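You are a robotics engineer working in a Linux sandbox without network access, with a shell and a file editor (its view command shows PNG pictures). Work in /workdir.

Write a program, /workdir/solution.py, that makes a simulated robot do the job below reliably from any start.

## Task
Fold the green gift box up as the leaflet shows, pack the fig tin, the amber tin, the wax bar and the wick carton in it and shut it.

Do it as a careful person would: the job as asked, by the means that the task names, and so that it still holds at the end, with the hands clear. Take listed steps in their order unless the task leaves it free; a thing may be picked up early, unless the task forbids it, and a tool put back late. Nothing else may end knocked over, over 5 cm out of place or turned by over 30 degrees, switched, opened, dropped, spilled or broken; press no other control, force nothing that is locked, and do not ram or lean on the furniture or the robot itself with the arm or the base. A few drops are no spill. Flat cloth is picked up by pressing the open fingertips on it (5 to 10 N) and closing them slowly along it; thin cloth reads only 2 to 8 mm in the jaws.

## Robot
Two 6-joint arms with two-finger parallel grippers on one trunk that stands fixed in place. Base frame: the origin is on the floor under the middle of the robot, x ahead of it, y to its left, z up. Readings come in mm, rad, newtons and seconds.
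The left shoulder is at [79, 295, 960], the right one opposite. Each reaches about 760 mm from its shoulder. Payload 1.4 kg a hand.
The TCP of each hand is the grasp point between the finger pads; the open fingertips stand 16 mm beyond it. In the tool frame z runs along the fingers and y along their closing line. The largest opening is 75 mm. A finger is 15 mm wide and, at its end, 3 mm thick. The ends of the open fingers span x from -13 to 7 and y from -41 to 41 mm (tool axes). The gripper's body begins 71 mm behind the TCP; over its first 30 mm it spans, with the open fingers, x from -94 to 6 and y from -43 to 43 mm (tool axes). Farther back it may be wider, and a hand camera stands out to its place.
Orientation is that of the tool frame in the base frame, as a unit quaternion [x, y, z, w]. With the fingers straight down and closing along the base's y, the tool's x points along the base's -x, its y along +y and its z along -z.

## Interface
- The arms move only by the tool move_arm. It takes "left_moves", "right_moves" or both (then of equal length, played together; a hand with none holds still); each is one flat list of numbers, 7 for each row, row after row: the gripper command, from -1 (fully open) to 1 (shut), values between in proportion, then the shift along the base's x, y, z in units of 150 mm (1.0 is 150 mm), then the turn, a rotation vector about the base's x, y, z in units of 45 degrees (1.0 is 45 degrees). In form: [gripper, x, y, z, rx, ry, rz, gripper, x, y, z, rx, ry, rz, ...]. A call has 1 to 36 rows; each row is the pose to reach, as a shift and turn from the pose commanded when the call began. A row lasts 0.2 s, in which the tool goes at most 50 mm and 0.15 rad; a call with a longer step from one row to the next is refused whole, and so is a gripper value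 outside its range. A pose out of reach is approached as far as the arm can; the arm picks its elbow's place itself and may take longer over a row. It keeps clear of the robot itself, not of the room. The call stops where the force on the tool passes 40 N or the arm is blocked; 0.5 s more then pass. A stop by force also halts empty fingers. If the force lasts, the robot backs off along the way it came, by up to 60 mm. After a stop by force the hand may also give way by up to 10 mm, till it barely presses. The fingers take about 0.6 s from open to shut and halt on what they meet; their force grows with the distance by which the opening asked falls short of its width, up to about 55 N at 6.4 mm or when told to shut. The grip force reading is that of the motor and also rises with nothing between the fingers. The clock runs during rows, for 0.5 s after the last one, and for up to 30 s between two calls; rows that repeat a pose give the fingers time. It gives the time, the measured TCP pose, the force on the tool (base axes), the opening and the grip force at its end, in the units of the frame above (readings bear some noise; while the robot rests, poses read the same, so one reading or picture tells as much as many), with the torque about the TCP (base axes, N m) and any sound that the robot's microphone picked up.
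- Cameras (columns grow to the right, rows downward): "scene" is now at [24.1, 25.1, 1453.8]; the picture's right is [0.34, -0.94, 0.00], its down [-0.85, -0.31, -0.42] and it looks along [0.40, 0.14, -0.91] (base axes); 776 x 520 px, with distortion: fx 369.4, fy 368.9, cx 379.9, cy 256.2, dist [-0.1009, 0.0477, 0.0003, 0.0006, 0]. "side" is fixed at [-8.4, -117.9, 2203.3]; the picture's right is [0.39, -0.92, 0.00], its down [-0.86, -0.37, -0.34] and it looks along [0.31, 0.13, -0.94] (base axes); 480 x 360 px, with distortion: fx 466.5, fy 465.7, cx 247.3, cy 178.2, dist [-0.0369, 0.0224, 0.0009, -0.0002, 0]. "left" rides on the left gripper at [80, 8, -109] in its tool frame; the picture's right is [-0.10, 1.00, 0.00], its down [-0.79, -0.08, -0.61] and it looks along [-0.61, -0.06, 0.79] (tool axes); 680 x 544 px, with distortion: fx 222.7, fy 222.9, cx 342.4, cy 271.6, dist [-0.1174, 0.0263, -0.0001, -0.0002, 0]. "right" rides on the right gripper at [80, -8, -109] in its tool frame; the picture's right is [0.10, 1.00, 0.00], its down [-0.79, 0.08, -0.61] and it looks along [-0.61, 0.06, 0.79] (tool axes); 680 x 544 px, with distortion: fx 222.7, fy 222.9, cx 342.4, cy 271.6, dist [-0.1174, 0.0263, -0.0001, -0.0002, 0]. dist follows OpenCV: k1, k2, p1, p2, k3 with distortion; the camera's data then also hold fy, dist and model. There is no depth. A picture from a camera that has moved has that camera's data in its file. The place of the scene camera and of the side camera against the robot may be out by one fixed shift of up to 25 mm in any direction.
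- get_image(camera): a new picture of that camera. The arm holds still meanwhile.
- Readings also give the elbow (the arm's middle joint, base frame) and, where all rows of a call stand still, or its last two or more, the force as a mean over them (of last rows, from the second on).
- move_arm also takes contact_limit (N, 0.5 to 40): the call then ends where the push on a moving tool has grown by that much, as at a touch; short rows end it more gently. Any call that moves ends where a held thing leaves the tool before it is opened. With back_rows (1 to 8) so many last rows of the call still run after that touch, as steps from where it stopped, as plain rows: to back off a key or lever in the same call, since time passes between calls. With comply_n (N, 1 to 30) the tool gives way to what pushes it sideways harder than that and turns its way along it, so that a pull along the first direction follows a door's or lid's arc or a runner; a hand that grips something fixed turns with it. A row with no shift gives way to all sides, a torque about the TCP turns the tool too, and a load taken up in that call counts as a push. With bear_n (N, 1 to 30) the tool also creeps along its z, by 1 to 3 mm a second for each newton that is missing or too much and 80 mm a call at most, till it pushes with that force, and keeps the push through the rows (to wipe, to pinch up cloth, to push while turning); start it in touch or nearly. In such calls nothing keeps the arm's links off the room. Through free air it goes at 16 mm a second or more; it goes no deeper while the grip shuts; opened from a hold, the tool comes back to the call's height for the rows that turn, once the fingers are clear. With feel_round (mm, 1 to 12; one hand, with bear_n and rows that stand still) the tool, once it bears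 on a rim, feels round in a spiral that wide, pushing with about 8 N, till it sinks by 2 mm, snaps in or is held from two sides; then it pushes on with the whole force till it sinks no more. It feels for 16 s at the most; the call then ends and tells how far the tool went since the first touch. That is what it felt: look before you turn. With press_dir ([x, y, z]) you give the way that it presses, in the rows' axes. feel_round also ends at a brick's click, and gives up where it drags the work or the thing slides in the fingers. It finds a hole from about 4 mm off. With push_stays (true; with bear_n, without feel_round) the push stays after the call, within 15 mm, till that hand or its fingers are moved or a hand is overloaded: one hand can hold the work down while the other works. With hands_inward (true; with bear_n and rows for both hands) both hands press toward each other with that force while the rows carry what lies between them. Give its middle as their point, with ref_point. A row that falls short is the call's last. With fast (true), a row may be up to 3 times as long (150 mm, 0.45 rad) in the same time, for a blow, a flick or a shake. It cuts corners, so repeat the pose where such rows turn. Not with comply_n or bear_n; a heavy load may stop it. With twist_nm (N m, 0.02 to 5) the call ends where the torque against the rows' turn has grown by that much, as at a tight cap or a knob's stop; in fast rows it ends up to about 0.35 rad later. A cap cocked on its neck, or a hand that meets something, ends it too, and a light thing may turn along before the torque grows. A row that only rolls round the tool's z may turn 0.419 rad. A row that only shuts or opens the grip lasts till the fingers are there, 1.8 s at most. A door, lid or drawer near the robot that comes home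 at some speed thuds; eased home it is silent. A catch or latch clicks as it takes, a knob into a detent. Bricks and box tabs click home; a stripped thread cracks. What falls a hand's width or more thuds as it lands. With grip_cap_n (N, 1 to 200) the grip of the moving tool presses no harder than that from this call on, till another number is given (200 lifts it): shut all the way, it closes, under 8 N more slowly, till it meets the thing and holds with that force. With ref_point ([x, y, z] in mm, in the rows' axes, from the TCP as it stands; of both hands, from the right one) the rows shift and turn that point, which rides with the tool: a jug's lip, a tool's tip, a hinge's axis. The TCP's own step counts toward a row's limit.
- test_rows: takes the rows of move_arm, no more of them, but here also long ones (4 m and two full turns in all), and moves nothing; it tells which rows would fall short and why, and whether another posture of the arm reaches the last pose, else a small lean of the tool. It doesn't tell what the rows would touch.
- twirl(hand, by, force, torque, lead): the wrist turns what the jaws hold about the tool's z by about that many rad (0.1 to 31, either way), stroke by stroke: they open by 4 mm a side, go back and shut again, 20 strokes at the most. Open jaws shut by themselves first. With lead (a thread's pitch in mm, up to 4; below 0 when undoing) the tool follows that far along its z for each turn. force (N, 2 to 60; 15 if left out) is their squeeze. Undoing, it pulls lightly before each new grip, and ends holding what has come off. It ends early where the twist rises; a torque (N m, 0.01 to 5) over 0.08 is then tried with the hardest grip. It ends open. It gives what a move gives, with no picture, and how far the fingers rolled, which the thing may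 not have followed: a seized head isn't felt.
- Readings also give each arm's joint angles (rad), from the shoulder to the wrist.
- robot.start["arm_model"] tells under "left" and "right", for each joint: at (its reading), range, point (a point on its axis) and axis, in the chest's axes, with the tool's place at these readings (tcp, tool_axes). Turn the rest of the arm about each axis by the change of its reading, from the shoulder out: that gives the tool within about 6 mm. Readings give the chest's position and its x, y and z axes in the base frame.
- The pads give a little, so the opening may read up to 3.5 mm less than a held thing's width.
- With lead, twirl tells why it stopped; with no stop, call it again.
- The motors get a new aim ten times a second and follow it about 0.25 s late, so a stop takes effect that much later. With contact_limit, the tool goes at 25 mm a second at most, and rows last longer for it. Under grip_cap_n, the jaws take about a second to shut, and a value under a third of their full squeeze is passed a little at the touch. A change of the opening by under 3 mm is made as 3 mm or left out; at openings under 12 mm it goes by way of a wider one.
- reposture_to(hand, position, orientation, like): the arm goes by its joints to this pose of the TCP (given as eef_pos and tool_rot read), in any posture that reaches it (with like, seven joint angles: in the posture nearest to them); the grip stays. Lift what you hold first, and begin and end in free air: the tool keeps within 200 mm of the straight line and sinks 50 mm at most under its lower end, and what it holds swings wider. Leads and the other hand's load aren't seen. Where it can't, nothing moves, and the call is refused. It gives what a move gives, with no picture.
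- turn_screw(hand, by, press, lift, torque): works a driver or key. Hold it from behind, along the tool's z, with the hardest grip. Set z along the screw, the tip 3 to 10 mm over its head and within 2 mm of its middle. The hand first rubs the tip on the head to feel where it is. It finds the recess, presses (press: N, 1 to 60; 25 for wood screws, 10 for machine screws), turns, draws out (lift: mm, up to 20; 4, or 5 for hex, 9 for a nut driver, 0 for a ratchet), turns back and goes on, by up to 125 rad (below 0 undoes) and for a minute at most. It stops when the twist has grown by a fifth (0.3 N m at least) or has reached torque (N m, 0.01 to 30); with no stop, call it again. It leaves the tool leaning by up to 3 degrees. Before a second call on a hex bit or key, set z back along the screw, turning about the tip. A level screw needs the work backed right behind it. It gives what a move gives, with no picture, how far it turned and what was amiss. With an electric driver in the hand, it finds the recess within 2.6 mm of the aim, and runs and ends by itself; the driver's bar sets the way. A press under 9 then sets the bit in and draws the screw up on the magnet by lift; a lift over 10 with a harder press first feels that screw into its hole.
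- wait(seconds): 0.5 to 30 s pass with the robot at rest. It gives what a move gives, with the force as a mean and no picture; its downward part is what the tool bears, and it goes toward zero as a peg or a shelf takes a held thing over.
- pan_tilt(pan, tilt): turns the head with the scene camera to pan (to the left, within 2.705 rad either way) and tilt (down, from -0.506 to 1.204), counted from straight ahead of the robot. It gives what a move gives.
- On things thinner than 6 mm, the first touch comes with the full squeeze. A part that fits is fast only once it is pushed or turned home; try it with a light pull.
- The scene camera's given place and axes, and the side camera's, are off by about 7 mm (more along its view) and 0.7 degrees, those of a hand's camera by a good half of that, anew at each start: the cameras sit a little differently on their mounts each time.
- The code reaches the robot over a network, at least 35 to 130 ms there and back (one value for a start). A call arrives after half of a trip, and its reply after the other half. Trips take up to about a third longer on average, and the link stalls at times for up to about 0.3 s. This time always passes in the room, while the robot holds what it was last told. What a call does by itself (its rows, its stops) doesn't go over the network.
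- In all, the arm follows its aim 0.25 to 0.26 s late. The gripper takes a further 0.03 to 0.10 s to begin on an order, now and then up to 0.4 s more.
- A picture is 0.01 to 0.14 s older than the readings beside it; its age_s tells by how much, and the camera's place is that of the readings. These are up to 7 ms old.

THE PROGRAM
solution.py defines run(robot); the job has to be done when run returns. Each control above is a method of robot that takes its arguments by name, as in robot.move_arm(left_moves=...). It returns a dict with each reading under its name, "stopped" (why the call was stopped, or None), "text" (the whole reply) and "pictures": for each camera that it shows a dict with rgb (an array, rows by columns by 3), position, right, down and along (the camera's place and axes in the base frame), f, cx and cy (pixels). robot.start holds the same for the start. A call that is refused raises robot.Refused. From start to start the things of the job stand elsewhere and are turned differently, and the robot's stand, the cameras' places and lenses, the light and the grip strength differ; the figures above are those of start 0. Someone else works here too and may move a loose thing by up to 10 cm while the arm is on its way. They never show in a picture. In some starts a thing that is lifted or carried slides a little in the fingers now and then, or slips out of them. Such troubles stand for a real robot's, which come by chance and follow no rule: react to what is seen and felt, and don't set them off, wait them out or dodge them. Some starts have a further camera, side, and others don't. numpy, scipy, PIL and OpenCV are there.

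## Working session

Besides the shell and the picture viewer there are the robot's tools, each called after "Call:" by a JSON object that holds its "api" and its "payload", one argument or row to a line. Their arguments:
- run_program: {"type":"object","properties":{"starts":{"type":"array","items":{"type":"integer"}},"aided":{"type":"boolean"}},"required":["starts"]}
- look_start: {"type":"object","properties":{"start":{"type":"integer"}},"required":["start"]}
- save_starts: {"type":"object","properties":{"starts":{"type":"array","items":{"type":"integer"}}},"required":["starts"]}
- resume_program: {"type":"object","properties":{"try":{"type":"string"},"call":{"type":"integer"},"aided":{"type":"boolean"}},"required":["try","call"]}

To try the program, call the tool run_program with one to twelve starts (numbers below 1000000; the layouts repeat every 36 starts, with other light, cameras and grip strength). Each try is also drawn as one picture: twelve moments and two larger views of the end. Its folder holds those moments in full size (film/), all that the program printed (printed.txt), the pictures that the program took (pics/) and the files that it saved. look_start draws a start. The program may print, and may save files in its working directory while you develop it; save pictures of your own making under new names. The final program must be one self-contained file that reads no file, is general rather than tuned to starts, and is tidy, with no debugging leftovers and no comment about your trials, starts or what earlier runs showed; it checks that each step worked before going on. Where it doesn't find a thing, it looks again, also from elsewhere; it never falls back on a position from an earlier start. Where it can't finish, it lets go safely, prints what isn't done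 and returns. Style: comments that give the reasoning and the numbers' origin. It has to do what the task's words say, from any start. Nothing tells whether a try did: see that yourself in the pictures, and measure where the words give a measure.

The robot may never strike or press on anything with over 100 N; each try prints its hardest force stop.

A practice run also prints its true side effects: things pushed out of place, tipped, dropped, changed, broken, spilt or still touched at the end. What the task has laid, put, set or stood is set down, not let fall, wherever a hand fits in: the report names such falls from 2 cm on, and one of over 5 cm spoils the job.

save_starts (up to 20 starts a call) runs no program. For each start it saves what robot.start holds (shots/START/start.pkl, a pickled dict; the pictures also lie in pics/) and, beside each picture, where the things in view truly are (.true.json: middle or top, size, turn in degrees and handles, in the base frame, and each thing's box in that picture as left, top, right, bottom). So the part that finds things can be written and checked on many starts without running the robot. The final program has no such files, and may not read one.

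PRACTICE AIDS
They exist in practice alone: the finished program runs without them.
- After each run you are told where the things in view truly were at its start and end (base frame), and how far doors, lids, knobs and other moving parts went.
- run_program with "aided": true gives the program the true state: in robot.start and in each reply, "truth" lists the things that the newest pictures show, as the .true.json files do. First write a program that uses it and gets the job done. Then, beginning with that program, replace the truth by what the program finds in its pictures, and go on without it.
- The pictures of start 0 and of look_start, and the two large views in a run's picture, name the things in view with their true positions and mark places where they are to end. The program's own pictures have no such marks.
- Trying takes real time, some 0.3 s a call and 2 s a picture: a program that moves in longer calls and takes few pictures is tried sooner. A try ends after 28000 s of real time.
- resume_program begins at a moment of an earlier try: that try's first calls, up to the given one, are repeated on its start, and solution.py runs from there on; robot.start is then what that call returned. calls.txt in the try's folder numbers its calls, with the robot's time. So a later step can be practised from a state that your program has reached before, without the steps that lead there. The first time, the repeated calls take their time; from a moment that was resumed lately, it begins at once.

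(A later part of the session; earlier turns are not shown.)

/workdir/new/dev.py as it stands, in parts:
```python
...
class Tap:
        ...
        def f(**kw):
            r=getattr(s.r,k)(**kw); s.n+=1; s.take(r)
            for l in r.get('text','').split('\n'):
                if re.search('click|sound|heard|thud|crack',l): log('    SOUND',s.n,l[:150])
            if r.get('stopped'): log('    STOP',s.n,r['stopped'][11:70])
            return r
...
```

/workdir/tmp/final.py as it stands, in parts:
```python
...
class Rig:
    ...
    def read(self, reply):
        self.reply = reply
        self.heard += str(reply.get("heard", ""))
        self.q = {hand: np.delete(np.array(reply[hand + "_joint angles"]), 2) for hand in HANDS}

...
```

```bash
cd /workdir && cat new/d_moves.py
```

```text
class Hand:
    """One hand of the rig, with a frame of its own on the box: x ahead of the robot, y outward to the
    hand's side, z up. So one description of a way serves both hands and all flaps."""

    def __init__(self, rig, name, turn=0, origin=(0, 0), outward=0):
        self.rig, self.name, self.flip = rig, name, np.diag([1.0, outward or SIDE[name], 1])
        self.M = rz(turn) @ self.flip
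        self.origin = self.M @ (*origin, 0)

    def at(self, place, attitude, width=None, point=TIP, push=(0, 0, 0)):
        M = self.M
        return self.rig.at(self.origin + M @ place, M @ attitude @ self.flip, width, self.flip @ point, M @ push)

    def go(self, *way, **options):
        self.rig.move({self.name: way}, **options)

    def drive(self, most, *way, **options):
        self.rig.drive(self.name, way, most, **options)

    def height(self):
        return self.rig.where(self.name)[2]

    def look(self, *how):
        return self.rig.look(self.name, *how)

    def grip(self, width):
        """The next move starts with this order to the fingers."""
        p, R, _, wrench = self.rig.aim[self.name]
        self.rig.aim[self.name] = p, R, width, wrench

    def rise(self):
        """Waypoints that take the push off and lead straight up, clear of the card."""
        if self.name in self.rig.parked:
            return []
        (p, R, *_), true = self.rig.aim[self.name], self.rig.pose(self.name)[0]
        # In free air the hand rests within 10 mm of its aim; farther off, something holds it back.
        p = p if np.linalg.norm(p - true) < 10 else true
        climb = max(0, self.rig.box()[1][2] + self.rig.ceiling() - (p + R @ TIP)[2])
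        return [(p, R, None, np.zeros(6)), self.rig.within_reach(self.name, (p + climb * Z, R, None, np.zeros(6)))]

    def park(self):
        self.rig.park(self.name)


def down(force):
    return 0, 0, -force


def ray(degrees):
    """In a crease's frame: the direction of its flap when that is folded by an angle."""
    return rx(degrees) @ Y


def corner(nod, y=0):
    """The part of a fingertip that meets the table when the hand leans forward by nod."""
    return 1.5 + 4.5 * np.clip(nod / 10, -1, 1), y, 16


def near(name, angle, span):
    """Guesses for a look: a fold at angles 10 degrees apart."""
    return [{name: a} for a in np.arange(max(0, angle - span), angle + span + 1, 10)]


# ---------------------------------------------------------------- sides and ears

# A crease springs back to about 55 % of the widest angle that it has had, so each flap is bent well
# past its place. That takes 2 to 5 N at the flap's edge, which would slide a blank that is not held.

EARS = [f"{side} {end} ear" for side in HANDS for end in ("front", "back")]


def hold(hand, x, y, tilt=20, nod=0):
    """Pins the card to the table with the shut fingers; the hand leans outward to leave room for the other."""
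    R, tip = rx(-tilt) @ ry(-nod), corner(nod)
    hand.go(*hand.rise(), hand.at((x, y, 75), R, 0, tip), hand.at((x, y, 14), R, 0, tip))
    hand.go(hand.at((x, y, 0), R, 0, tip), hand.at((x, y, 0), R, 0, tip, down(14)), step=8)


def at_side(rig, side, name, turn):
    """A hand in the frame of a side's crease; it faces the lid, or with a turn of 180 the front."""
    return Hand(rig, name, turn, (0, HALF_V), -SIDE[side] if turn else SIDE[side])


def pry(rig, side, name, turn=0, nod=0):
    """Lifts the edge of a flat side, which is too thin for a finger to get under it. One fingertip pins
    the floor; the other closes on the cut edge and takes it along by friction as the hand rolls up."""
    hand = at_side(rig, side, name, turn)

    def at(y, z, roll, width, finger, push=0):
        return hand.at((0, y, z), rx(roll) @ ry(-nod), width, corner(nod, finger), down(push))

    rig.park(OTHER[name])
    hand.go(*hand.rise(), at(WALL + 6, 75, -2, 75, 37.5))
    hand.go(at(WALL + 6, 10, -2, 75, 37.5), step=15)
    hand.look()
    # The outer finger comes down 4 mm beyond the edge and closes to 2 mm within it. Under 24 N the soft
    # wrist gives till both fingertips bear, whatever its error of roll.
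    y = WALL - 34.3
    hand.go(at(y + 1, 0, -2, 75, 0), at(y + 1, 0, -2, 75, 0, 7),
            *(at(y, 0, -2, w, 0, f) for w, f in ((70, 7), (65, 7), (65, 7), (65, 24))), step=8, rest=0)
    # 12 N on the edge carry it, and neither buckle the card nor push it from under the inner finger.
    hand.grip(0)
    y -= 32.5
    hand.go(*(at(y, 0, roll, 0, -31.5, 24) for roll in (3, 26)), rest=3, grip_cap_n=12)
    hand.grip(75)
    hand.go(at(y, 0, 26, 75, -31.5), at(y, 50, 10, 75, -31.5), grip_cap_n=200)
    rig.unsure(2, 1)
    rig.folds[side + " side"] = 10
    hand.park()


def sweep(rig, side, name, turn=0, nod=0, pin=0):
    """The hand of that name stands a side up, while the other pins the card at u = pin."""
    hand, holder, fold = at_side(rig, side, name, turn), Hand(rig, OTHER[name], -rig.placed()[2]), side + " side"
    # 38 degrees is as flat as the fingers can lie with the gripper's body clear of the table.
    R, tip = rx(-38) @ ry(-nod), corner(nod)
    face, end = (tip[0], *FACE[1:]), (tip[0], *END[1:])

    def arc(angle, radius, point, normal=0, radial=0):
        return hand.at(radius * ray(angle), R, 0, point, rx(angle) @ (0, -radial, normal))

    hold(holder, *((pin, -15 * SIDE[side], 0) @ holder.M)[:2], nod=nod)
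    hand.go(*hand.rise(), hand.at((0, WALL + 15, 75), R, 0, tip), hand.at((0, WALL + 15, 25), R, 0, tip))
    hand.go(hand.at((0, WALL + 11, 7), R, 0, tip), step=15)
    hand.look({fold: 6})
    start = rig.folds[fold]
    if start < 5:
        raise Blocked(f"the {fold} lies too flat for a finger to get under it")
    # The edge first rides up the finger's slope; from 60 degrees on, the finger's end pushes 10 mm within it.
    if start < 45:
        y = WALL - 2 - 24 * ruler(start)[1]
        hand.go(hand.at((0, WALL + 7, 1), R, 0, tip), hand.at((0, y, 1), R, 0, tip), hand.at((0, y, 1), R, 0, tip, (0, -3, 0)), step=5)
        hand.go(*(arc(a, WALL, face, 4, 2.5) for a in np.arange(start + 3, 56, 8)), step=8)
    else:
        hand.go(arc(25, WALL - 10, end), arc(45, WALL - 10, end), step=10)
    hand.go(*(arc(a, WALL - 10, end, 4) for a in (65, 80, 95, 110)), step=10)
    hand.drive(12, *(arc(a, WALL - 10, end, 4) for a in (125, 140, 152, 160, 160, 160)), step=10, rest=2)
    hand.go(*(arc(a, WALL - 10, tip) for a in np.linspace(150, 45, 6)), step=15)
    # On the way, the table has bent both ears backward.
    rig.folds.update({fold: 88, side + " front ear": -33, side + " back ear": -33})
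    rig.play.update({side + " front ear": 4, side + " back ear": 4})


def side_moves(rig, side, prying=None, sweeping=None):
    if rig.folds[side + " side"] < 6:
        pry(rig, side, *prying or [side])
    sweep(rig, side, *sweeping or [side])


def ear_moves(rig, ear):
    """Swings an ear inward to 165 degrees, 42 mm from its crease. The other hand pins the blank at the far end."""
    side, end = ear.split()[0], -1 if "front" in ear else 1
    hand, holder, start = Hand(rig, side), Hand(rig, OTHER[side]), min(rig.folds[ear], 40)

    def arc(angle, off, force=0):
        # The hand rights itself on the way, so as not to meet the top of the side.
        tilt = np.interp(angle, (0, 90, 150), (25, 15, 5))
        R = lean(-70, tilt, -120) if end < 0 else lean(-90, tilt)
        c, s = ruler(angle)
        normal = np.array([end * s, c, 0])
        return np.array([end * (62.7 + 42 * c), 87 - 42 * s, 22]) + off * normal, R, 0, TIP, -force * normal

    hold(holder, *((92, 10, 15, 10) if end < 0 else (-80, 5, 17)))
    (u, v, z), R = arc(start, 20)[:2]
    hand.go(*hand.rise(), hand.at((u, v, 80), R, 0), hand.at((u, v, z), R), step=20)
    hand.go(*(hand.at(*arc(a, 4, 2.5)) for a in np.linspace(start + 10, 165, 16)), step=10, rest=5)
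    hand.go(*(hand.at(*arc(a, 8)) for a in range(165, 49, -20)), step=15)


# ---------------------------------------------------------------- front and back wall

FRONT = ["front wall", "wall top", "inner wall"]
LOCKED = [*FRONT, "left side", "right side", "left front ear", "right front ear"]   # what the tabs hold square


def hold_side(holder, depth, angle, width=None, pitch=0, push=0):
    """A waypoint with the fingers so deep round the right side, with the box pitched up about the lid's far end."""
    p = (WALL - depth) * ray(angle) + (22 - 240, HALF_V, 0)
    return holder.at(ry(pitch) @ p + (240, 0, 0), ry(pitch) @ rx(angle - 90) @ rz(180) @ ry(-43), width, push=down(push))


def fold_over(rig, hand, holder):
    """Stands the front wall up and folds the inner wall over the ears, till the fingers are astride both."""
    R, length = rx(-38), 100.3

    def arc(angle, radius, point, normal=0, radial=0):
        return hand.at(radius * ray(angle), R, 0, point, rx(angle) @ (0, -radial, normal))

    def over_top(phi, d, tilt, force=0, width=None):
        """The inner finger d along the inner wall, which is phi past upright; the outer one keeps just
        outside the front wall. The narrow wall top takes 80 % of the bend till it lies on the ears."""
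        p = CARD / 2 * Z + WALL * ray(91) + 5.9 * ray(90 + min(0.8 * phi, 110)) + d * ray(90 + phi) + 2 * ray(phi)
        span = (np.interp(phi, (0, 60, 100, 125), (25, 14, 6, 1)) - p[1]) / ruler(tilt)[0]
        return hand.at(p, rx(-tilt), width or span, (1.5, -span / 2, 16), -force * ray(min(phi, 90)))

    def brace(angle, radius, tilt, width, force=4):
        """The outer finger on the front wall."""
        return hand.at(radius * ray(angle), rx(-tilt), width, (1.5, width / 2, 16), force * ray(angle + 90))

    hand.go(*hand.rise(), hand.at((0, length + 15, 75), R, 0), hand.at((0, length + 15, 25), R))
    hand.go(hand.at((0, length + 11, 7), R), step=15)
    hand.look()
    # To get a finger under the flat card, the holder lifts the box's front off the table.
    if rig.folds["front wall"] < 15:
        holder.go(hold_side(holder, 23, 94, pitch=6), step=10)
        hand.go(hand.at((0, length - 20, 4), R), step=8)
        rig.folds.update({fold: max(rig.folds[fold], angle) for fold, angle in zip(FRONT, (12, 5, 5))})
    rig.move({"right": [hold_side(holder, 23, 94), hold_side(holder, 23, 94, push=12)],
              "left": [hand.at((0, length - 26, 5), R, push=(0, -1, -1))]}, step=8)
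    rig.unsure(3, 1)
    hand.look(dict.fromkeys(FRONT, 6))
    creased = rig.folds["wall top"] + rig.folds["inner wall"] > 50
    if not creased or rig.folds["front wall"] < 30:
        hand.drive(8, *(hand.at((0, y, 3), R, push=(0, -3, 0)) for y in (62, 52, 42)), step=6)
        hand.go(*(arc(a, 46, FACE, 4, 2) for a in (28, 38, 48, 56)), step=8)
        hand.drive(8, *(arc(a, 38, END, 4) for a in (65, 75, 85, 91, 91)), step=8, rest=2)
        if creased:
            hand.go(*(arc(a, 38, END) for a in (70, 50, 30)), hand.at((0, 74, 5), R), step=10)
    if creased:
        # Card that has been folded before stands as a hook, which fits between the open fingers.
        hand.go(brace(20, 60, 38, 65, 0), brace(25, 32, 38, 65, 0), step=10)
        hand.drive(9, *(brace(a, 32, 38, 65) for a in (45, 60, 75, 86, 91)),
                   *(brace(91, *how) for how in ((32, 38, 45), (30, 26, 38), (26, 16, 34), (18, 8, 30))), step=5, rest=2)
    else:
        # A push close to the wall top bends that rather than the inner wall, which would else meet the floor too soon.
        hand.go(hand.at((0, 4, 60), rx(-45), 0, push=(0, -3, 0)), step=10)
        hand.drive(14, *(over_top(phi, max(10, 22 - phi / 5), 45, 5 + phi / 25) for phi in range(0, 91, 15)), step=10, rest=2)
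        hand.drive(14, *(over_top(phi, 10, 40, 8) for phi in (100, 110, 120)), step=10, rest=2)
        for phi, tilt, force, width in ((130, 40, 11, 20), (140, 35, 9, 17), (148, 30, 7, 13)):
            hand.go(over_top(phi, 10, tilt, force, width), rest=3)
        hand.go(*(over_top(*how, 2) for how in ((135, 16, 30), (135, 28, 24), (142, 38, 16), (150, 40, 6))), step=10, rest=2)


def sink_tabs(rig, hand):
    """Pinches the inner wall upright, so that its tabs stand over their slots, and pushes them in."""
    def astride(tilt, depth, width, push=3, twist=0, nod=6):
        return hand.at((14, CARD / 2, WALL + 1), rz(twist) @ rx(tilt) @ ry(nod), width, (1.5, width / 2, 16 - depth), down(push))

    for tilt, depth, width in ((4, 38, 28), (4, 38, 19), (2, 36, 12.5)):
        hand.go(astride(tilt, depth, width), step=4, rest=3)
    if rig.opening("left") > 16 or hand.height() > 20:
        raise Blocked("the inner wall does not come down")
    # The fingers cannot be set finely under 12 mm. The rest of the way to the wall's 7.5 mm comes from
    # tilting and twisting them, with no push down, under which the tabs would stick on the floor.
    for tilt, twist in ((6, 0), (9, 0), (9, -5), (9, -9)):
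        hand.go(astride(tilt, 35, 12.5, 0, twist), turn=0.02, rest=2)
    # Leaning along the wall by over 20 degrees, the gripper's racks bear on the wall top while the pinch holds.
    for nod, force in ((14, 5), (19, 8), (22, 8), (24, 9), (26, 10)):
        if "click" not in rig.heard:
            hand.go(astride(9, min(42, 26 + nod), 12.5, force, -3, nod), turn=0.03, rest=2)
    hand.go(astride(6, 42, 12.5), turn=0.06)
    hand.go(astride(2, 42, 20), rest=3)


def front_moves(rig):
    """The left hand folds the front wall and locks it; the right one holds the box by its right side."""
    hand, holder = Hand(rig, "left", 90, (-60, HALF_U)), Hand(rig, "right")

    def upright():
        # The wall either stands, or has sprung back to about half of its angles.
        hand.look(dict.fromkeys(FRONT, 4), [dict(zip(FRONT, angles)) for angles in ((90, 80, 99), (52, 50, 60), (42, 35, 68))])
        return rig.folds["front wall"] > 80

    holder.go(*holder.rise(), hold_side(holder, -35, rig.folds["right side"], 40))
    holder.look()
    holder.go(hold_side(holder, 23, rig.folds["right side"]), step=15)
    holder.grip(0)
    holder.go(hold_side(holder, 23, rig.folds["right side"]), rest=3)
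    # With the side a little past upright, its ear lies low enough for the wall top to pass over it.
    holder.go(hold_side(holder, 23, 94))
    rig.folds["right side"] = 92
    rig.unsure(3, 1)
    if rig.folds["front wall"] > 80:
        hand.go(*hand.rise(), hand.at((80, -3, 75), rx(-5), 45))
    if rig.folds["front wall"] > 80 and upright():
        hand.go(hand.at((80, -3, 35), rx(-5)), hand.at((20, -3, 22), rx(-5)), step=20)
    else:
        fold_over(rig, hand, holder)
    sink_tabs(rig, hand)
    hand.go(hand.at((20, -3, 22), rx(-5), 45), hand.at((80, -3, 35), rx(-5)), hand.at((100, -3, 70), rx(0)), hand.at((115, -3, 70), rz(60), 0))
    rig.folds.update(dict.fromkeys(LOCKED, 90))
    rig.unsure(2, 1)
    if upright():
        # A push fit takes up to 25 N. The shut fingers press across the wall top, over the far tab.
        hand.go(hand.at((115, -4, 50), rz(60), 0), step=8, rest=3)
        for force in (8, 16, 24, 30):
            hand.go(hand.at((115, -4, 50), rz(60), 0, push=down(force)), rest=3)
        hand.go(hand.at((115, -4, 50), rz(60)), hand.at((115, -4, 90), rz(60)))
        rig.locked = "click" in rig.heard
    hand.park()
    holder.go(hold_side(holder, 23, 90))
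    holder.grip(40)
    holder.go(hold_side(holder, 23, 90), hold_side(holder, 23, 90), hold_side(holder, -35, 90), step=15)


def clamp(rig):
    """The left hand takes the finished front wall, which is stiff enough to hold the box by, and
    slides the box to its stand."""
    holder = Hand(rig, "left", 90, (0, HALF_U))
    if not rig.clamped:
        holder.go(*holder.rise(), holder.at((0, -3, 80), rx(0), 36))
        holder.look()
        holder.go(holder.at((0, -3, 22), rx(0)), step=15)
        holder.grip(0)
        holder.go(holder.at((0, -3, 22), rx(0)), rest=3)
        rig.clamped = True
    if not rig.at_stand(6, 2):
        way = []
        for pose in np.linspace(rig.placed(), rig.stand, 5)[1:]:
            rig.place(pose)
            way.append(holder.at((0, -3, 22), rx(0)))
        holder.go(*way, step=15, turn=0.08, rest=3)
        rig.unsure(3, 2)
        rig.look("scene")
    return holder


def unclamp(rig, park=True):
    if rig.clamped:
        holder, rig.clamped = Hand(rig, "left", 90, (0, HALF_U)), False
        holder.grip(24)
        holder.go(holder.at((0, -3, 22), rx(0)), rest=3)
        holder.go(holder.at((0, -3, 58), rx(0)), holder.at((0, 40, 80), rx(-15)), step=20)
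        if park:
            holder.park()
        rig.unsure(2, 1)


def back_moves(rig):
    """Raises the back wall, with the lid on it, against the back ears. It sinks back to some 30 degrees
    under the lid's weight, which leaves the box open and the lid's flaps in free air."""
    holder, hand = clamp(rig), Hand(rig, "right", 90, (0, HALF_U))
    R, length = rx(-42), 211.8

    def arc(angle, radius, point, normal=0):
        return hand.at(radius * ray(angle), R, 0, point, normal * ray(angle + 90))

    def pitch(angle, push=0):
        return holder.at(rx(-angle) @ (0, -3, 22), rx(-angle), push=down(push))

    hand.go(*hand.rise(), hand.at((0, length + 20, 75), R, 0), hand.at((0, length + 15, 12), R))
    hand.look()
    # The holder rocks the box on its front edge, so that the flap's end lifts and a finger gets under it.
    holder.go(pitch(8), rest=3)
    hand.go(hand.at((0, length - 14, 5), R), step=8)
    holder.go(pitch(0), pitch(0, 6))
    hand.go(*(arc(a, r, FACE) for a, r in ((8, 210), (16, 211), (24, 212), (32, 212), (40, 212), (48, 212))), step=15)
    hand.go(*(arc(a, 202, END, 1) for a in (56, 64, 72, 80, 88, 93)), step=15, rest=3)
    hand.go(*(arc(a, r, TIP) for a, r in ((80, 202), (70, 202), (60, 202), (45, 205), (42, 245))), step=20)
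    rig.folds["back wall"] = 32


# ---------------------------------------------------------------- wings, flap and lid

# For each flap of the lid: where its crease is taken and how that lies, in the frame of the lid's
# crease; the box's turn and the hand's nod at which the right arm reaches it.
WINGS = "left wing", "right wing"
LID_FOLDS = {"left wing": ((82.1, 78, 0), -90, -122, 44), "right wing": ((-82.1, 78, 0), 90, -48, -25), "flap": ((-10, 123.2, 0), 0, -88, 20)}


def on_lid(rig, name, up, place, attitude, width, point, push=(0, 0, 0)):
    """A waypoint in the frame of a crease on the lid; up is 1 with the lid as it rests, 0 with it pressed flat."""
    crease, turn = LID_FOLDS[name][:2]
    wall = up * rig.folds["back wall"]
    L = rx(wall + up * rig.folds["lid"])
    C = L @ rz(turn)
    return Hand(rig, "right", 90, (0, HALF_U)).at(CARD / 2 * Z + WALL * ray(wall) + L @ crease + C @ place, C @ attitude, width, point, C @ push)


def bend_moves(rig, name):
    """Pinches a flap of the lid and turns it about its crease as far as the wrist goes, which leaves some
    60 degrees. The front flap gets no more: its spring against the inner wall keeps the lid shut."""
    hand, nod = Hand(rig, "right"), LID_FOLDS[name][3]
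    peak, low = (108, 0.4) if name == "flap" else (115, 1)

    def at(place, roll, width, up=1.0):
        return on_lid(rig, name, up, place, rx(roll - 90) @ ry(-nod), width, corner(nod))

    def pinch(angle):
        return at(17 * ray(angle), angle, 0, np.interp(angle, (40, peak), (1, low)))

    clamp(rig)
    hand.go(*hand.rise(), at((0, 58, 12), 40, 40))
    hand.look()
    hand.go(at((0, 17, 0), 40, 40), step=20)
    hand.grip(0)
    hand.go(pinch(40), rest=3)
    hand.go(*(pinch(angle) for angle in (65, 85, peak)), rest=3)
    hand.go(pinch(85), pinch(60))
    hand.grip(30)
    hand.go(pinch(60), pinch(60), at(65 * ray(60), 60, 30))
    hand.look({"back wall": 6, name: 6}, near(name, 40, 40))


def flatten_moves(rig, name):
    """Creases a wing right over, so that it stands square and passes inside the box's side. One finger
    presses the lid on the table, 47 mm within the crease, and the other closes over the wing."""
    hand, (nod, flip) = Hand(rig, "right"), (0, 1) if name == "left wing" else (-20, -1)

    def squeeze(y, z, push=18, up=0.0, lift=0, inward=0):
        """The outer fingertip is at y and z from the crease."""
        w = np.hypot(y + 47, z)
        R = rx(np.degrees(np.arctan2(z, y + 47))) @ ry(-nod) @ rz(90 - 90 * flip)
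        return on_lid(rig, name, up, (0, -47, lift), R, w, corner(flip * nod, -flip * w / 2), (0, -inward, -push))

    hand.go(*hand.rise(), squeeze(28, 0, 0, 0.5, 90))
    hand.look({name: 5})
    hand.go(*(squeeze(28, 0, 0, up) for up in (1, 0.5, 0.1)), step=15)
    hand.go(squeeze(28, 2, 0), squeeze(28, 2), step=6)
    for y, z, force in ((17, 10, 0), (8, 22, 2), (-4, 27, 4), (-17, 22, 5), (-23, 13, 5), (-23, 3, 3), (-23, -2, 2)):
        hand.go(squeeze(y, z, inward=force), step=5, turn=0.07)
    hand.go(squeeze(-22, 13), squeeze(-15, 22), squeeze(-2, 27), squeeze(10, 15), squeeze(10, 0, 0, 0.3, 10), squeeze(10, 0, 0, 0.5, 70), step=15)
    rig.unsure(3, 2)
    hand.look({"back wall": 10, name: 6}, near(name, 80, 30))


def shut_moves(rig):
    """The right hand raises the back wall and rolls the lid over; the left one tucks the flap in."""
    hand, other = (Hand(rig, name, 90, (0, HALF_U), -1) for name in ("right", "left"))
    hinge, heel, span = (-10, 0, WALL + CARD / 2), (-10, 0.8, 38), 66

    def lift(angle, radius, depth, force=0.0):
        return hand.at((-10, 0, 0) + radius * ray(angle), rx(-42) @ ry(-10), 0, (1.5, 0, 16 - depth), force * ray(angle + 90))

    def push(angle, radius=59, width=span, force=1.0):
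        """The upper finger on the lid, at an angle from flat open; the lower one comes to back the wall."""
        return hand.at(hinge + radius * ray(angle) + 0.8 * ray(angle - 90), rx(-40) @ ry(-10), width, corner(10, -width / 2), force * ray(angle + 90))

    def rock(tilt, forward, force):
        """The hand rocks about its lower finger, which keeps the back wall on the ears."""
        return hand.at(heel + span * ray(180 - tilt), rx(-tilt) @ ry(-10), span, corner(10, -span / 2), (0, -forward, -force))

    def finger(y, z, force=0):
        return other.at((0, y, z), rx(55), 0, push=(0, force, 0))

    def tuck(lid, flap, depth, force=0):
        """The left fingertip on the flap, but 10 mm over the front wall at the least."""
        _, y, z = hinge + 123.2 * ray(lid) + depth * ray(lid + flap) + 0.8 * ray(lid + flap - 90)
        return finger(y, max(z, 59), force)

    rest = rig.folds["back wall"]
    clamp(rig)
    hand.go(*hand.rise(), hand.at((0, 240, 130), rx(-42) @ ry(-10), 0))
    hand.look()
    hand.go(lift(rest - 6, 200, 14), lift(rest - 6, 172, 14))
    hand.go(*(lift(a, 172, 14) for a in np.arange(min(rest, 49), 50, 8)), step=15)
    hand.go(*(lift(a, 150, 0, 0.5) for a in (58, 66, 74, 82, 88)), step=15, rest=2)
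    rig.folds["back wall"] = 80
    # The left hand makes way for the lid, and from outside keeps the box from sliding.
    unclamp(rig, False)
    other.go(finger(-165, 62))
    other.look({"back wall": 8, "lid": 6})
    other.go(finger(-150, 46), finger(-133, 36), step=10)
    hand.go(push(92, 95, 0), push(96, 80, 33), push(100), step=8, rest=2)
    for angles in ((110, 120), (130, 138), (144, 149)):
        hand.go(*map(push, angles), step=6, rest=2)
    # At 150 degrees the flap's end is still over the front wall. Bent to 112, it points inside that wall.
    rig.folds.update({"back wall": 89, "lid": 61})
    other.go(finger(-170, 62), finger(-172, 115), tuck(150, 20, 40))
    other.look({"back wall": 2, "lid": 6, "flap": 6})
    lid = np.clip(rig.folds["back wall"] + rig.folds["lid"], 144, 157) + 2
    for flap, force in ((50, 0), (70, 1), (90, 3), (112, 4)):
        rig.move({"left": [tuck(lid, flap, 29, force)], "right": [rock(40, 0.7 * force, 1)]}, step=6, rest=2)
    for share in (0.25, 0.5, 0.75, 1):
        rig.move({"left": [tuck(lid + share * (167 - lid), 112 - 4 * share, 29, 4)], "right": [rock(40 - 18 * share, 2, 2)]}, step=4, rest=2)
    rig.move({"left": [finger(-128, 66), finger(-165, 90)], "right": [rock(22, 0, 2)]}, step=8)
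    for tilt, force in ((16, 3), (10, 4), (9, 8)):
        hand.go(rock(tilt, 1, force), step=4, rest=3)
    hand.go(rock(10, 0, 0), hand.at((-10, 10, 60), rx(-15) @ ry(-10), span, corner(10, span / 2)), step=8)
    rig.folds.update(dict.fromkeys(FOLDS, 90))


def press_moves(rig):
    """Presses a lid home that stands a little open, near its front edge."""
    hand = Hand(rig, "left", 90, (0, HALF_U))
    hand.go(*hand.rise(), hand.at((0, -25, 90), rx(0), 0))
    hand.go(hand.at((0, -25, WALL - 2), rx(0)), hand.at((0, -25, WALL - 2), rx(0), push=down(5)), step=5, rest=3)
    hand.go(hand.at((0, -25, 90), rx(0)), step=15)
```

```bash
cd /workdir && cat new/dev.py tmp/t20.py tmp/t46.py R U; cat > tmp/names.py <<'E'
import ast, builtins, sys, symtable
src=open('/workdir/tmp/final.py').read()
t=ast.parse(src)
top=symtable.symtable(src,'f','exec')
glob={s.get_name() for s in top.get_symbols() if s.is_assigned() or s.is_imported() or s.is_namespace()}
used=set()
def walk(tb):
    for s in tb.get_symbols():
        n=s.get_name()
        if s.is_referenced() and (s.is_global() or tb is top):
            used.add(n)
            if n not in glob and not hasattr(builtins,n): print('UNDEF',tb.get_name(),tb.get_lineno(),n)
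        if tb is not top and s.is_local() and not s.is_referenced() and n!='_' and n!='.0':
            def freein(tb):
                return any(n in [x.get_name() for x in c.get_symbols() if x.is_free()] or freein(c) for c in tb.get_children())
            if not freein(tb) and tb.get_type()!='class': print('unused local',tb.get_name(),tb.get_lineno(),n)
    for c in tb.get_children(): walk(c)
walk(top)
print('unused globals',sorted(glob-used))
attrs_l={n.attr for n in ast.walk(t) if isinstance(n,ast.Attribute) and isinstance(n.ctx,ast.Load)}
attrs_s={n.attr for n in ast.walk(t) if isinstance(n,ast.Attribute) and isinstance(n.ctx,ast.Store)}
meth={f.name for c in t.body if isinstance(c,ast.ClassDef) for f in c.body if isinstance(f,ast.FunctionDef)}
print('stored never loaded',attrs_s-attrs_l); print('methods unused',meth-attrs_l)
own={n.attr for n in ast.walk(t) if isinstance(n,ast.Attribute) and isinstance(n.value,ast.Name) and n.value.id in('rig','self','hand','arm','view','fit','rehearsal')}
print('loaded never stored',own-attrs_s-meth)
E
python tmp/names.py
```

```text
import pickle, glob
LOG=open('log.txt','w')
def log(*a): print(*a,file=LOG,flush=True)
np.set_printoptions(linewidth=200,formatter={'float':lambda x:'%.0f'%x})
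def f1(v,n=1): return '['+' '.join('%.*f'%(n,x) for x in v)+']'
def short(n): return ''.join(w[0] for w in n.split())
LONG={short(n):n for n in FOLDS}; LONG.update(lf='flap',llw='left wing',rlw='right wing')
def draw(view,folds,sc=1):
    im=cv2.resize(np.clip(view.rgb*min(2.2,150/np.percentile(view.rgb,75)),0,255).astype(np.uint8),None,fx=sc,fy=sc,interpolation=cv2.INTER_CUBIC)
    for n,(Rn,tn) in frames(folds).items():
        poly=PANELS[n][3]; pts=np.vstack([np.linspace(a,b,8) for a,b in zip(poly,np.roll(poly,-1,0))])
        uv=np.clip((view.project(np.c_[pts,0*pts[:,0]]@Rn.T+tn)+.5)*sc-.5,-5000,5000)
        cv2.polylines(im,[(uv*16).astype(np.int32)],True,(255,0,255),1,cv2.LINE_AA,4)
    return im
class Tap:
    def __init__(s,robot): s.r=robot; s.start=robot.start; s.Refused=robot.Refused; s.truth={}; s.n=0; s.fresh=set(); s.take(robot.start)
    def take(s,r):
        t=r.get('truth') or []
        t=t.get('things',[]) if isinstance(t,dict) else t
        if t: s.fresh={x['name'][15:].replace('lid ','') for x in t}
        for x in t: s.truth[x['name']]=x
    def __getattr__(s,k):
        def f(**kw):
            r=getattr(s.r,k)(**kw); s.n+=1; s.take(r)
            for l in r.get('text','').split('\n'):
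                if re.search('click|sound|heard|thud|crack',l): log('    SOUND',s.n,l[:150])
            if r.get('stopped'): log('    STOP',s.n,r['stopped'][11:70])
            return r
        return f
_best_fit,LAST=best_fit,[None,None]
_fit_blank=fit_blank
def fit_blank(view,*a):
    LAST[0]=view; return _fit_blank(view,*a)
def best_fit(fits):
    f=_best_fit(fits)
    if LAST[1] is None or f and f.fits.mean()>max(LAST[1].fits.mean(),.55)+.08: LAST[1]=f
    return f
class DevRig(Rig):
    def force(s,h): return np.array(s.reply.get(h+'_mean force',s.reply[h+'_ft_force']))@s.box()[0]
    quiet=False; cheat=False
    def restore(s,run,name):
        d=pickle.load(open(sorted(glob.glob(f'/workdir/runs/{run}*/state_{name}.pkl'))[0],'rb')); tr=s.robot.truth
        s.robot.n=d.pop('_n'); s.robot.truth=d.pop('_truth'); s.robot.truth.update(tr); s.__dict__.update(d)
    def save(s,name,say=True):
        d={k:v for k,v in s.__dict__.items() if k not in ('robot','reply','last','q')}; d['_n']=s.robot.n; d['_truth']=s.robot.truth
        pickle.dump(d,open(f'state_{name}.pkl','wb'))
        if say: log('SAVED',name,'at call',s.robot.n)
    def tfolds(s):
        return {n[15:].replace('lid ','') :t['now'] for n,t in s.robot.truth.items() if n.startswith('green') and 'now' in t}
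    def angles(s):
        now={short(n):a for n,a in s.tfolds().items()}; old=s.__dict__.setdefault('told',{}); b=s.robot.truth.get('green gift box')
        out=['%s=%.0f'%(n,a) for n,a in sorted(now.items()) if abs(a-old.get(n,0))>1.4]; old.update({n:a for n,a in now.items() if abs(a-old.get(n,0))>1.4})
        if now.get('fw',0)>80 and now.get('iw',0)>80 and now.get('bw',0)<5:
            a=np.cumsum([now[k] for k in ('fw','wt','iw')]); tip=(-65.5,.75)+sum(l*ruler(x)*(-1,1) for l,x in zip((48.6,5.9,48),a)); out=['TIP',f1(tip),f1([now[k] for k in ('fw','wt','iw')])]
        if b:
            c=np.r_[b['centre'],wrap(b['yaw']+90),b['tilt']]
            if np.abs(c-old.get('box',0)).max()>1.1: out.append('BOX'+str(c)); old['box']=c
        return ' '.join(out)
    def tbox(s):
        b=s.robot.truth.get('green gift box')
        if not b: return ''
        B,o=s.box(); return 'box %s %.0f off %s %.1f%s'%(o[:2],np.degrees(s.x[35]),o+.75*Z-b['centre'],wrap(np.degrees(s.x[35])-b['yaw']-90),' tilt %s'%b['tilt'] if b['tilt'] else '')
    def look(s,name,loose=None,guesses=({},),view=None):
        p0=s.where(name) if name in HANDS else 0; before=dict(s.folds); fit='RAISED'; LAST[1]=None
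        try:
            fit=Rig.look(s,name,loose,guesses,view); return fit
        finally:
            v,f=LAST; tf=s.tfolds()
            pickle.dump((name,s.pic,v.R,v.t,before,s.folds,tf,f and (f.correction,f.folds),s.robot.truth.get('green gift box')),open('look_%03d.pkl'%s.robot.n,'wb'))
            bad=[n for n in FOLDS if n in tf and n in s.robot.fresh and abs(s.folds[n]-tf[n])>5]
            log('   look',s.robot.n,name[0],'NONE' if fit is None else fit if fit=='RAISED' else '','%d/%d'%(f.fits.sum(),len(f.fits)) if f else '',s.where(name)-p0 if name in HANDS else '',s.tbox(),
                ' '.join('%s=%.0f(%.0f)'%(short(n),s.folds[n],tf.get(n,np.nan)) for n in {*(loose or ()),*bad}),'OFF' if bad else '')
    def resid(s,h):
        q=inverse(h,*s.aim[h][:2]); e=q-s.error(h,q,s.x)-s.q[h]
        log('   resid',h[0],1000*e,'slack',f1(s.slack[h]/FRICTION),'q',f1(q))
    def picture(s,name):
        v=Rig.picture(s,name); s.pic=s.robot.n; return v
    def move(s,ways,note='',pt=TIP,**kw):
        B,o=s.box(); rows=s.sample(ways,kw.get('step',30),kw.get('turn',.11))
        for h in rows:
            m=min(leeway(s.joints(h,*r)) for r in rows[h])
            if m<0.04: log('LIMIT',h,round(m,2))
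        try: Rig.move(s,ways,**kw)
        finally:
            r=s.reply
            extra=[l[:170].replace('hand out of reach, approached as far as the arm can','SHORT') for l in r['text'].split('\n') if not l.startswith(('t:','left_','right_','chest','head','left joints','right joints'))]
            for h in rows:
                p,R=rows[h][-1][:2]
                if extra or note or not s.quiet: log(' .',s.robot.n,note,h[0],(p+R@pt-o)@B,'is',s.where(h,pt),'F',s.force(h),'w%.1f g%.0f'%(s.opening(h),r[h+'_grip_force']),extra or '',s.angles())
def start(robot,state=None):
    r=DevRig(Tap(robot))
    if state: r.restore(*state)
    return r

import time,traceback
_attempt,_sight=attempt,sight
def attempt(rig,what,step,check,tries=5):
    done=rig.__dict__.setdefault('done',set()); c=[0]
    if what in done and 'aside' not in what: return
    def st():
        log('TRY',what,c[0],'call',rig.robot.n); c[0]+=1; rig.save('%d'%rig.robot.n,False)
        try: step()
        except Blocked as e: log('BLOCKED',e); raise
    def ch():
        try: ok=check()
        except Blocked as e: log('BLOCKED in check',e); raise
        log('  =>',what,ok,'|',' '.join('%s=%.0f'%(short(n),a) for n,a in rig.tfolds().items() if abs(a)>3)); return ok
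    _attempt(rig,what,st,ch,tries); done.add(what)
def sight(rig,name,view,least=0.8):
    pose,q=locate_good(view,name,lambda place: inside_table(rig,place)>0); t=rig.robot.truth.get(name); b=rig.robot.truth.get('green gift box')
    ok=_sight(rig,name,view,least)
    log('   sight',rig.robot.n,name,'%.2f'%q,pose if pose is not None else '',*(('off',pose[:2]-t['centre'][:2]-(rig.box()[1]-b['centre'])[:2],'z',t['centre'][2],'tilt',t['tilt']) if t and pose is not None else ()))
    return ok
def devrun(robot,state=None,last=None,quiet=False):
    r=start(robot,state); r.quiet=quiet; stages=list(STAGES.values()); names=[f.__name__ for f in stages]; t0=time.time()
    try:
        for f in stages[0 if not state else names.index(state[1])+1 if state[1] in names else r.stage:names.index(last)+1 if last else None]:
            r.stage=stages.index(f); f(r); r.save(f.__name__)
            if f is survey: log('PLAN',r.table,r.leaflet,r.first,*r.stands.values())
        let_go(r); log('END OK')
    except Exception as e:
        log('END',type(e).__name__,e); log(traceback.format_exc()[-900:] if not isinstance(e,Unfinished) else '')
    r.picture('scene'); b=r.robot.truth.get('green gift box')
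    if b: log('FINAL',' '.join('%s=%.0f'%(short(n),a) for n,a in r.tfolds().items()),*[(np.array(t['centre'])-b['centre'])@rz(b['yaw']+90) for t in map(r.robot.truth.get,GOODS) if t],'calls',r.robot.n,'%.0fs'%(time.time()-t0))

def pick(robot,*states):
    for run,call in states:
        for l in open(glob.glob(f'/workdir/runs/{run}*/calls.txt')[0]):
            w=l.split()
            if w and w[0]==str(call) and abs(float(w[1])-robot.start['t'])<0.06: return run,str(call)
    raise SystemExit('no state %s'%robot.start['t'])
import sys,pickle,glob,re; sys.path.insert(0,'/workdir')
import os; os.chdir('/workdir/tmp')
from solution import *
def load(run,name):
    r=Rig.__new__(Rig); r.adrift=set(); r.barred={h:[] for h in HANDS}; d=pickle.load(open(f'/workdir/runs/{run}/state_{name}.pkl','rb')); r.__dict__.update(d); return r
def at_try(run,what): return load(run,re.search('TRY '+what+r' call (\d+)',open(f'/workdir/runs/{run}/log.txt').read())[1])
from t20 import *
r=at_try('115_start33','pack the wick carton 0'); name='wick carton'; pose=r.goods[name]; print(pose,r.placed(),r.goods)
others=obstacles(r,name)
for hand in HANDS[:1]:
  for off in (0,-15,15):
    for yaw in (pose[2],pose[2]+180):
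        out=[]
        for nod in (-45,-30,-15,0,10,20,30,38,44,48):
            pl=pose+off*heading(pose[2])
            p,R=over(r,pl,3,yaw,nod)[:2]; q=r.joints(hand,p,R); q2=r.joints(hand,p+60*Z,R)
            out.append('%5.1f(%.0f,%.0f|%.0f,%.0f)'%(grip_margin(r,name,hand,pl,yaw,nod,others),leeway(q)*100,room(hand,q) if q is not None else 0,leeway(q2)*100,room(hand,q2) if q2 is not None else 0))
        print(off,round(yaw),*out)
print(grips(r,name,'left',pose,(-30,-15,0,10,20,30,38,44,48))[:4])
#!/bin/sh
# R run : short report of a batch
for d in runs/${1}_*; do echo "== $d $(grep -E '^END' $d/log.txt | cut -c1-110)"; grep -E "^(TRY.* [1-9] call|BLOCKED)" $d/log.txt | cut -c1-70 | awk '{printf "%s; ",$0} END{if(NR)print ""}' | cut -c1-${2:-420}; grep -oE "the [a-z ]+ leant on[^']*" $d/log.txt | sort | uniq -c | head -3; grep FINAL $d/log.txt | sed 's/[lr][fb]e=[0-9]* //g; s/[lr]s=[0-9]* //g' | cut -c1-170; done
#!/bin/sh
# U run from to [width]
awk "/$2/,/$3/" runs/$1*/log.txt | sed "s/ w0.0 g[34].//; s/^ \. //; s/\['stops so far[^']*'\]//" | grep -v "left the tool" | cut -c1-${4:-125}
unused local sample_rims 230 name
unused local sample_rims 230 parent
unused local drum 513 width
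unused local drum 513 height
unused local locate_table 585 level
unused local sample 896 self
unused local joints 916 width
unused local move 937 rest
unused local move 937 i
unused local near 1094 name
unused local pose 1557 x
unused local within_reach 1563 self
unused local within_reach 1563 hand
unused local drive 1577 most
unused local opening 1580 self
unused local opening 1580 hand
unused local unsure 1583 self
unused local seat_moves 1718 pose
unused local grip_margin 1738 name
unused local hidden 1747 hand
unused local pack_one 1942 B
unused local pack_one 1942 origin
unused local measure 2031 ears
unused local measure 2031 moved
unused globals ['run']
stored never loaded set()
methods unused {'__init__'}
loaded never stored {'fits'}
```

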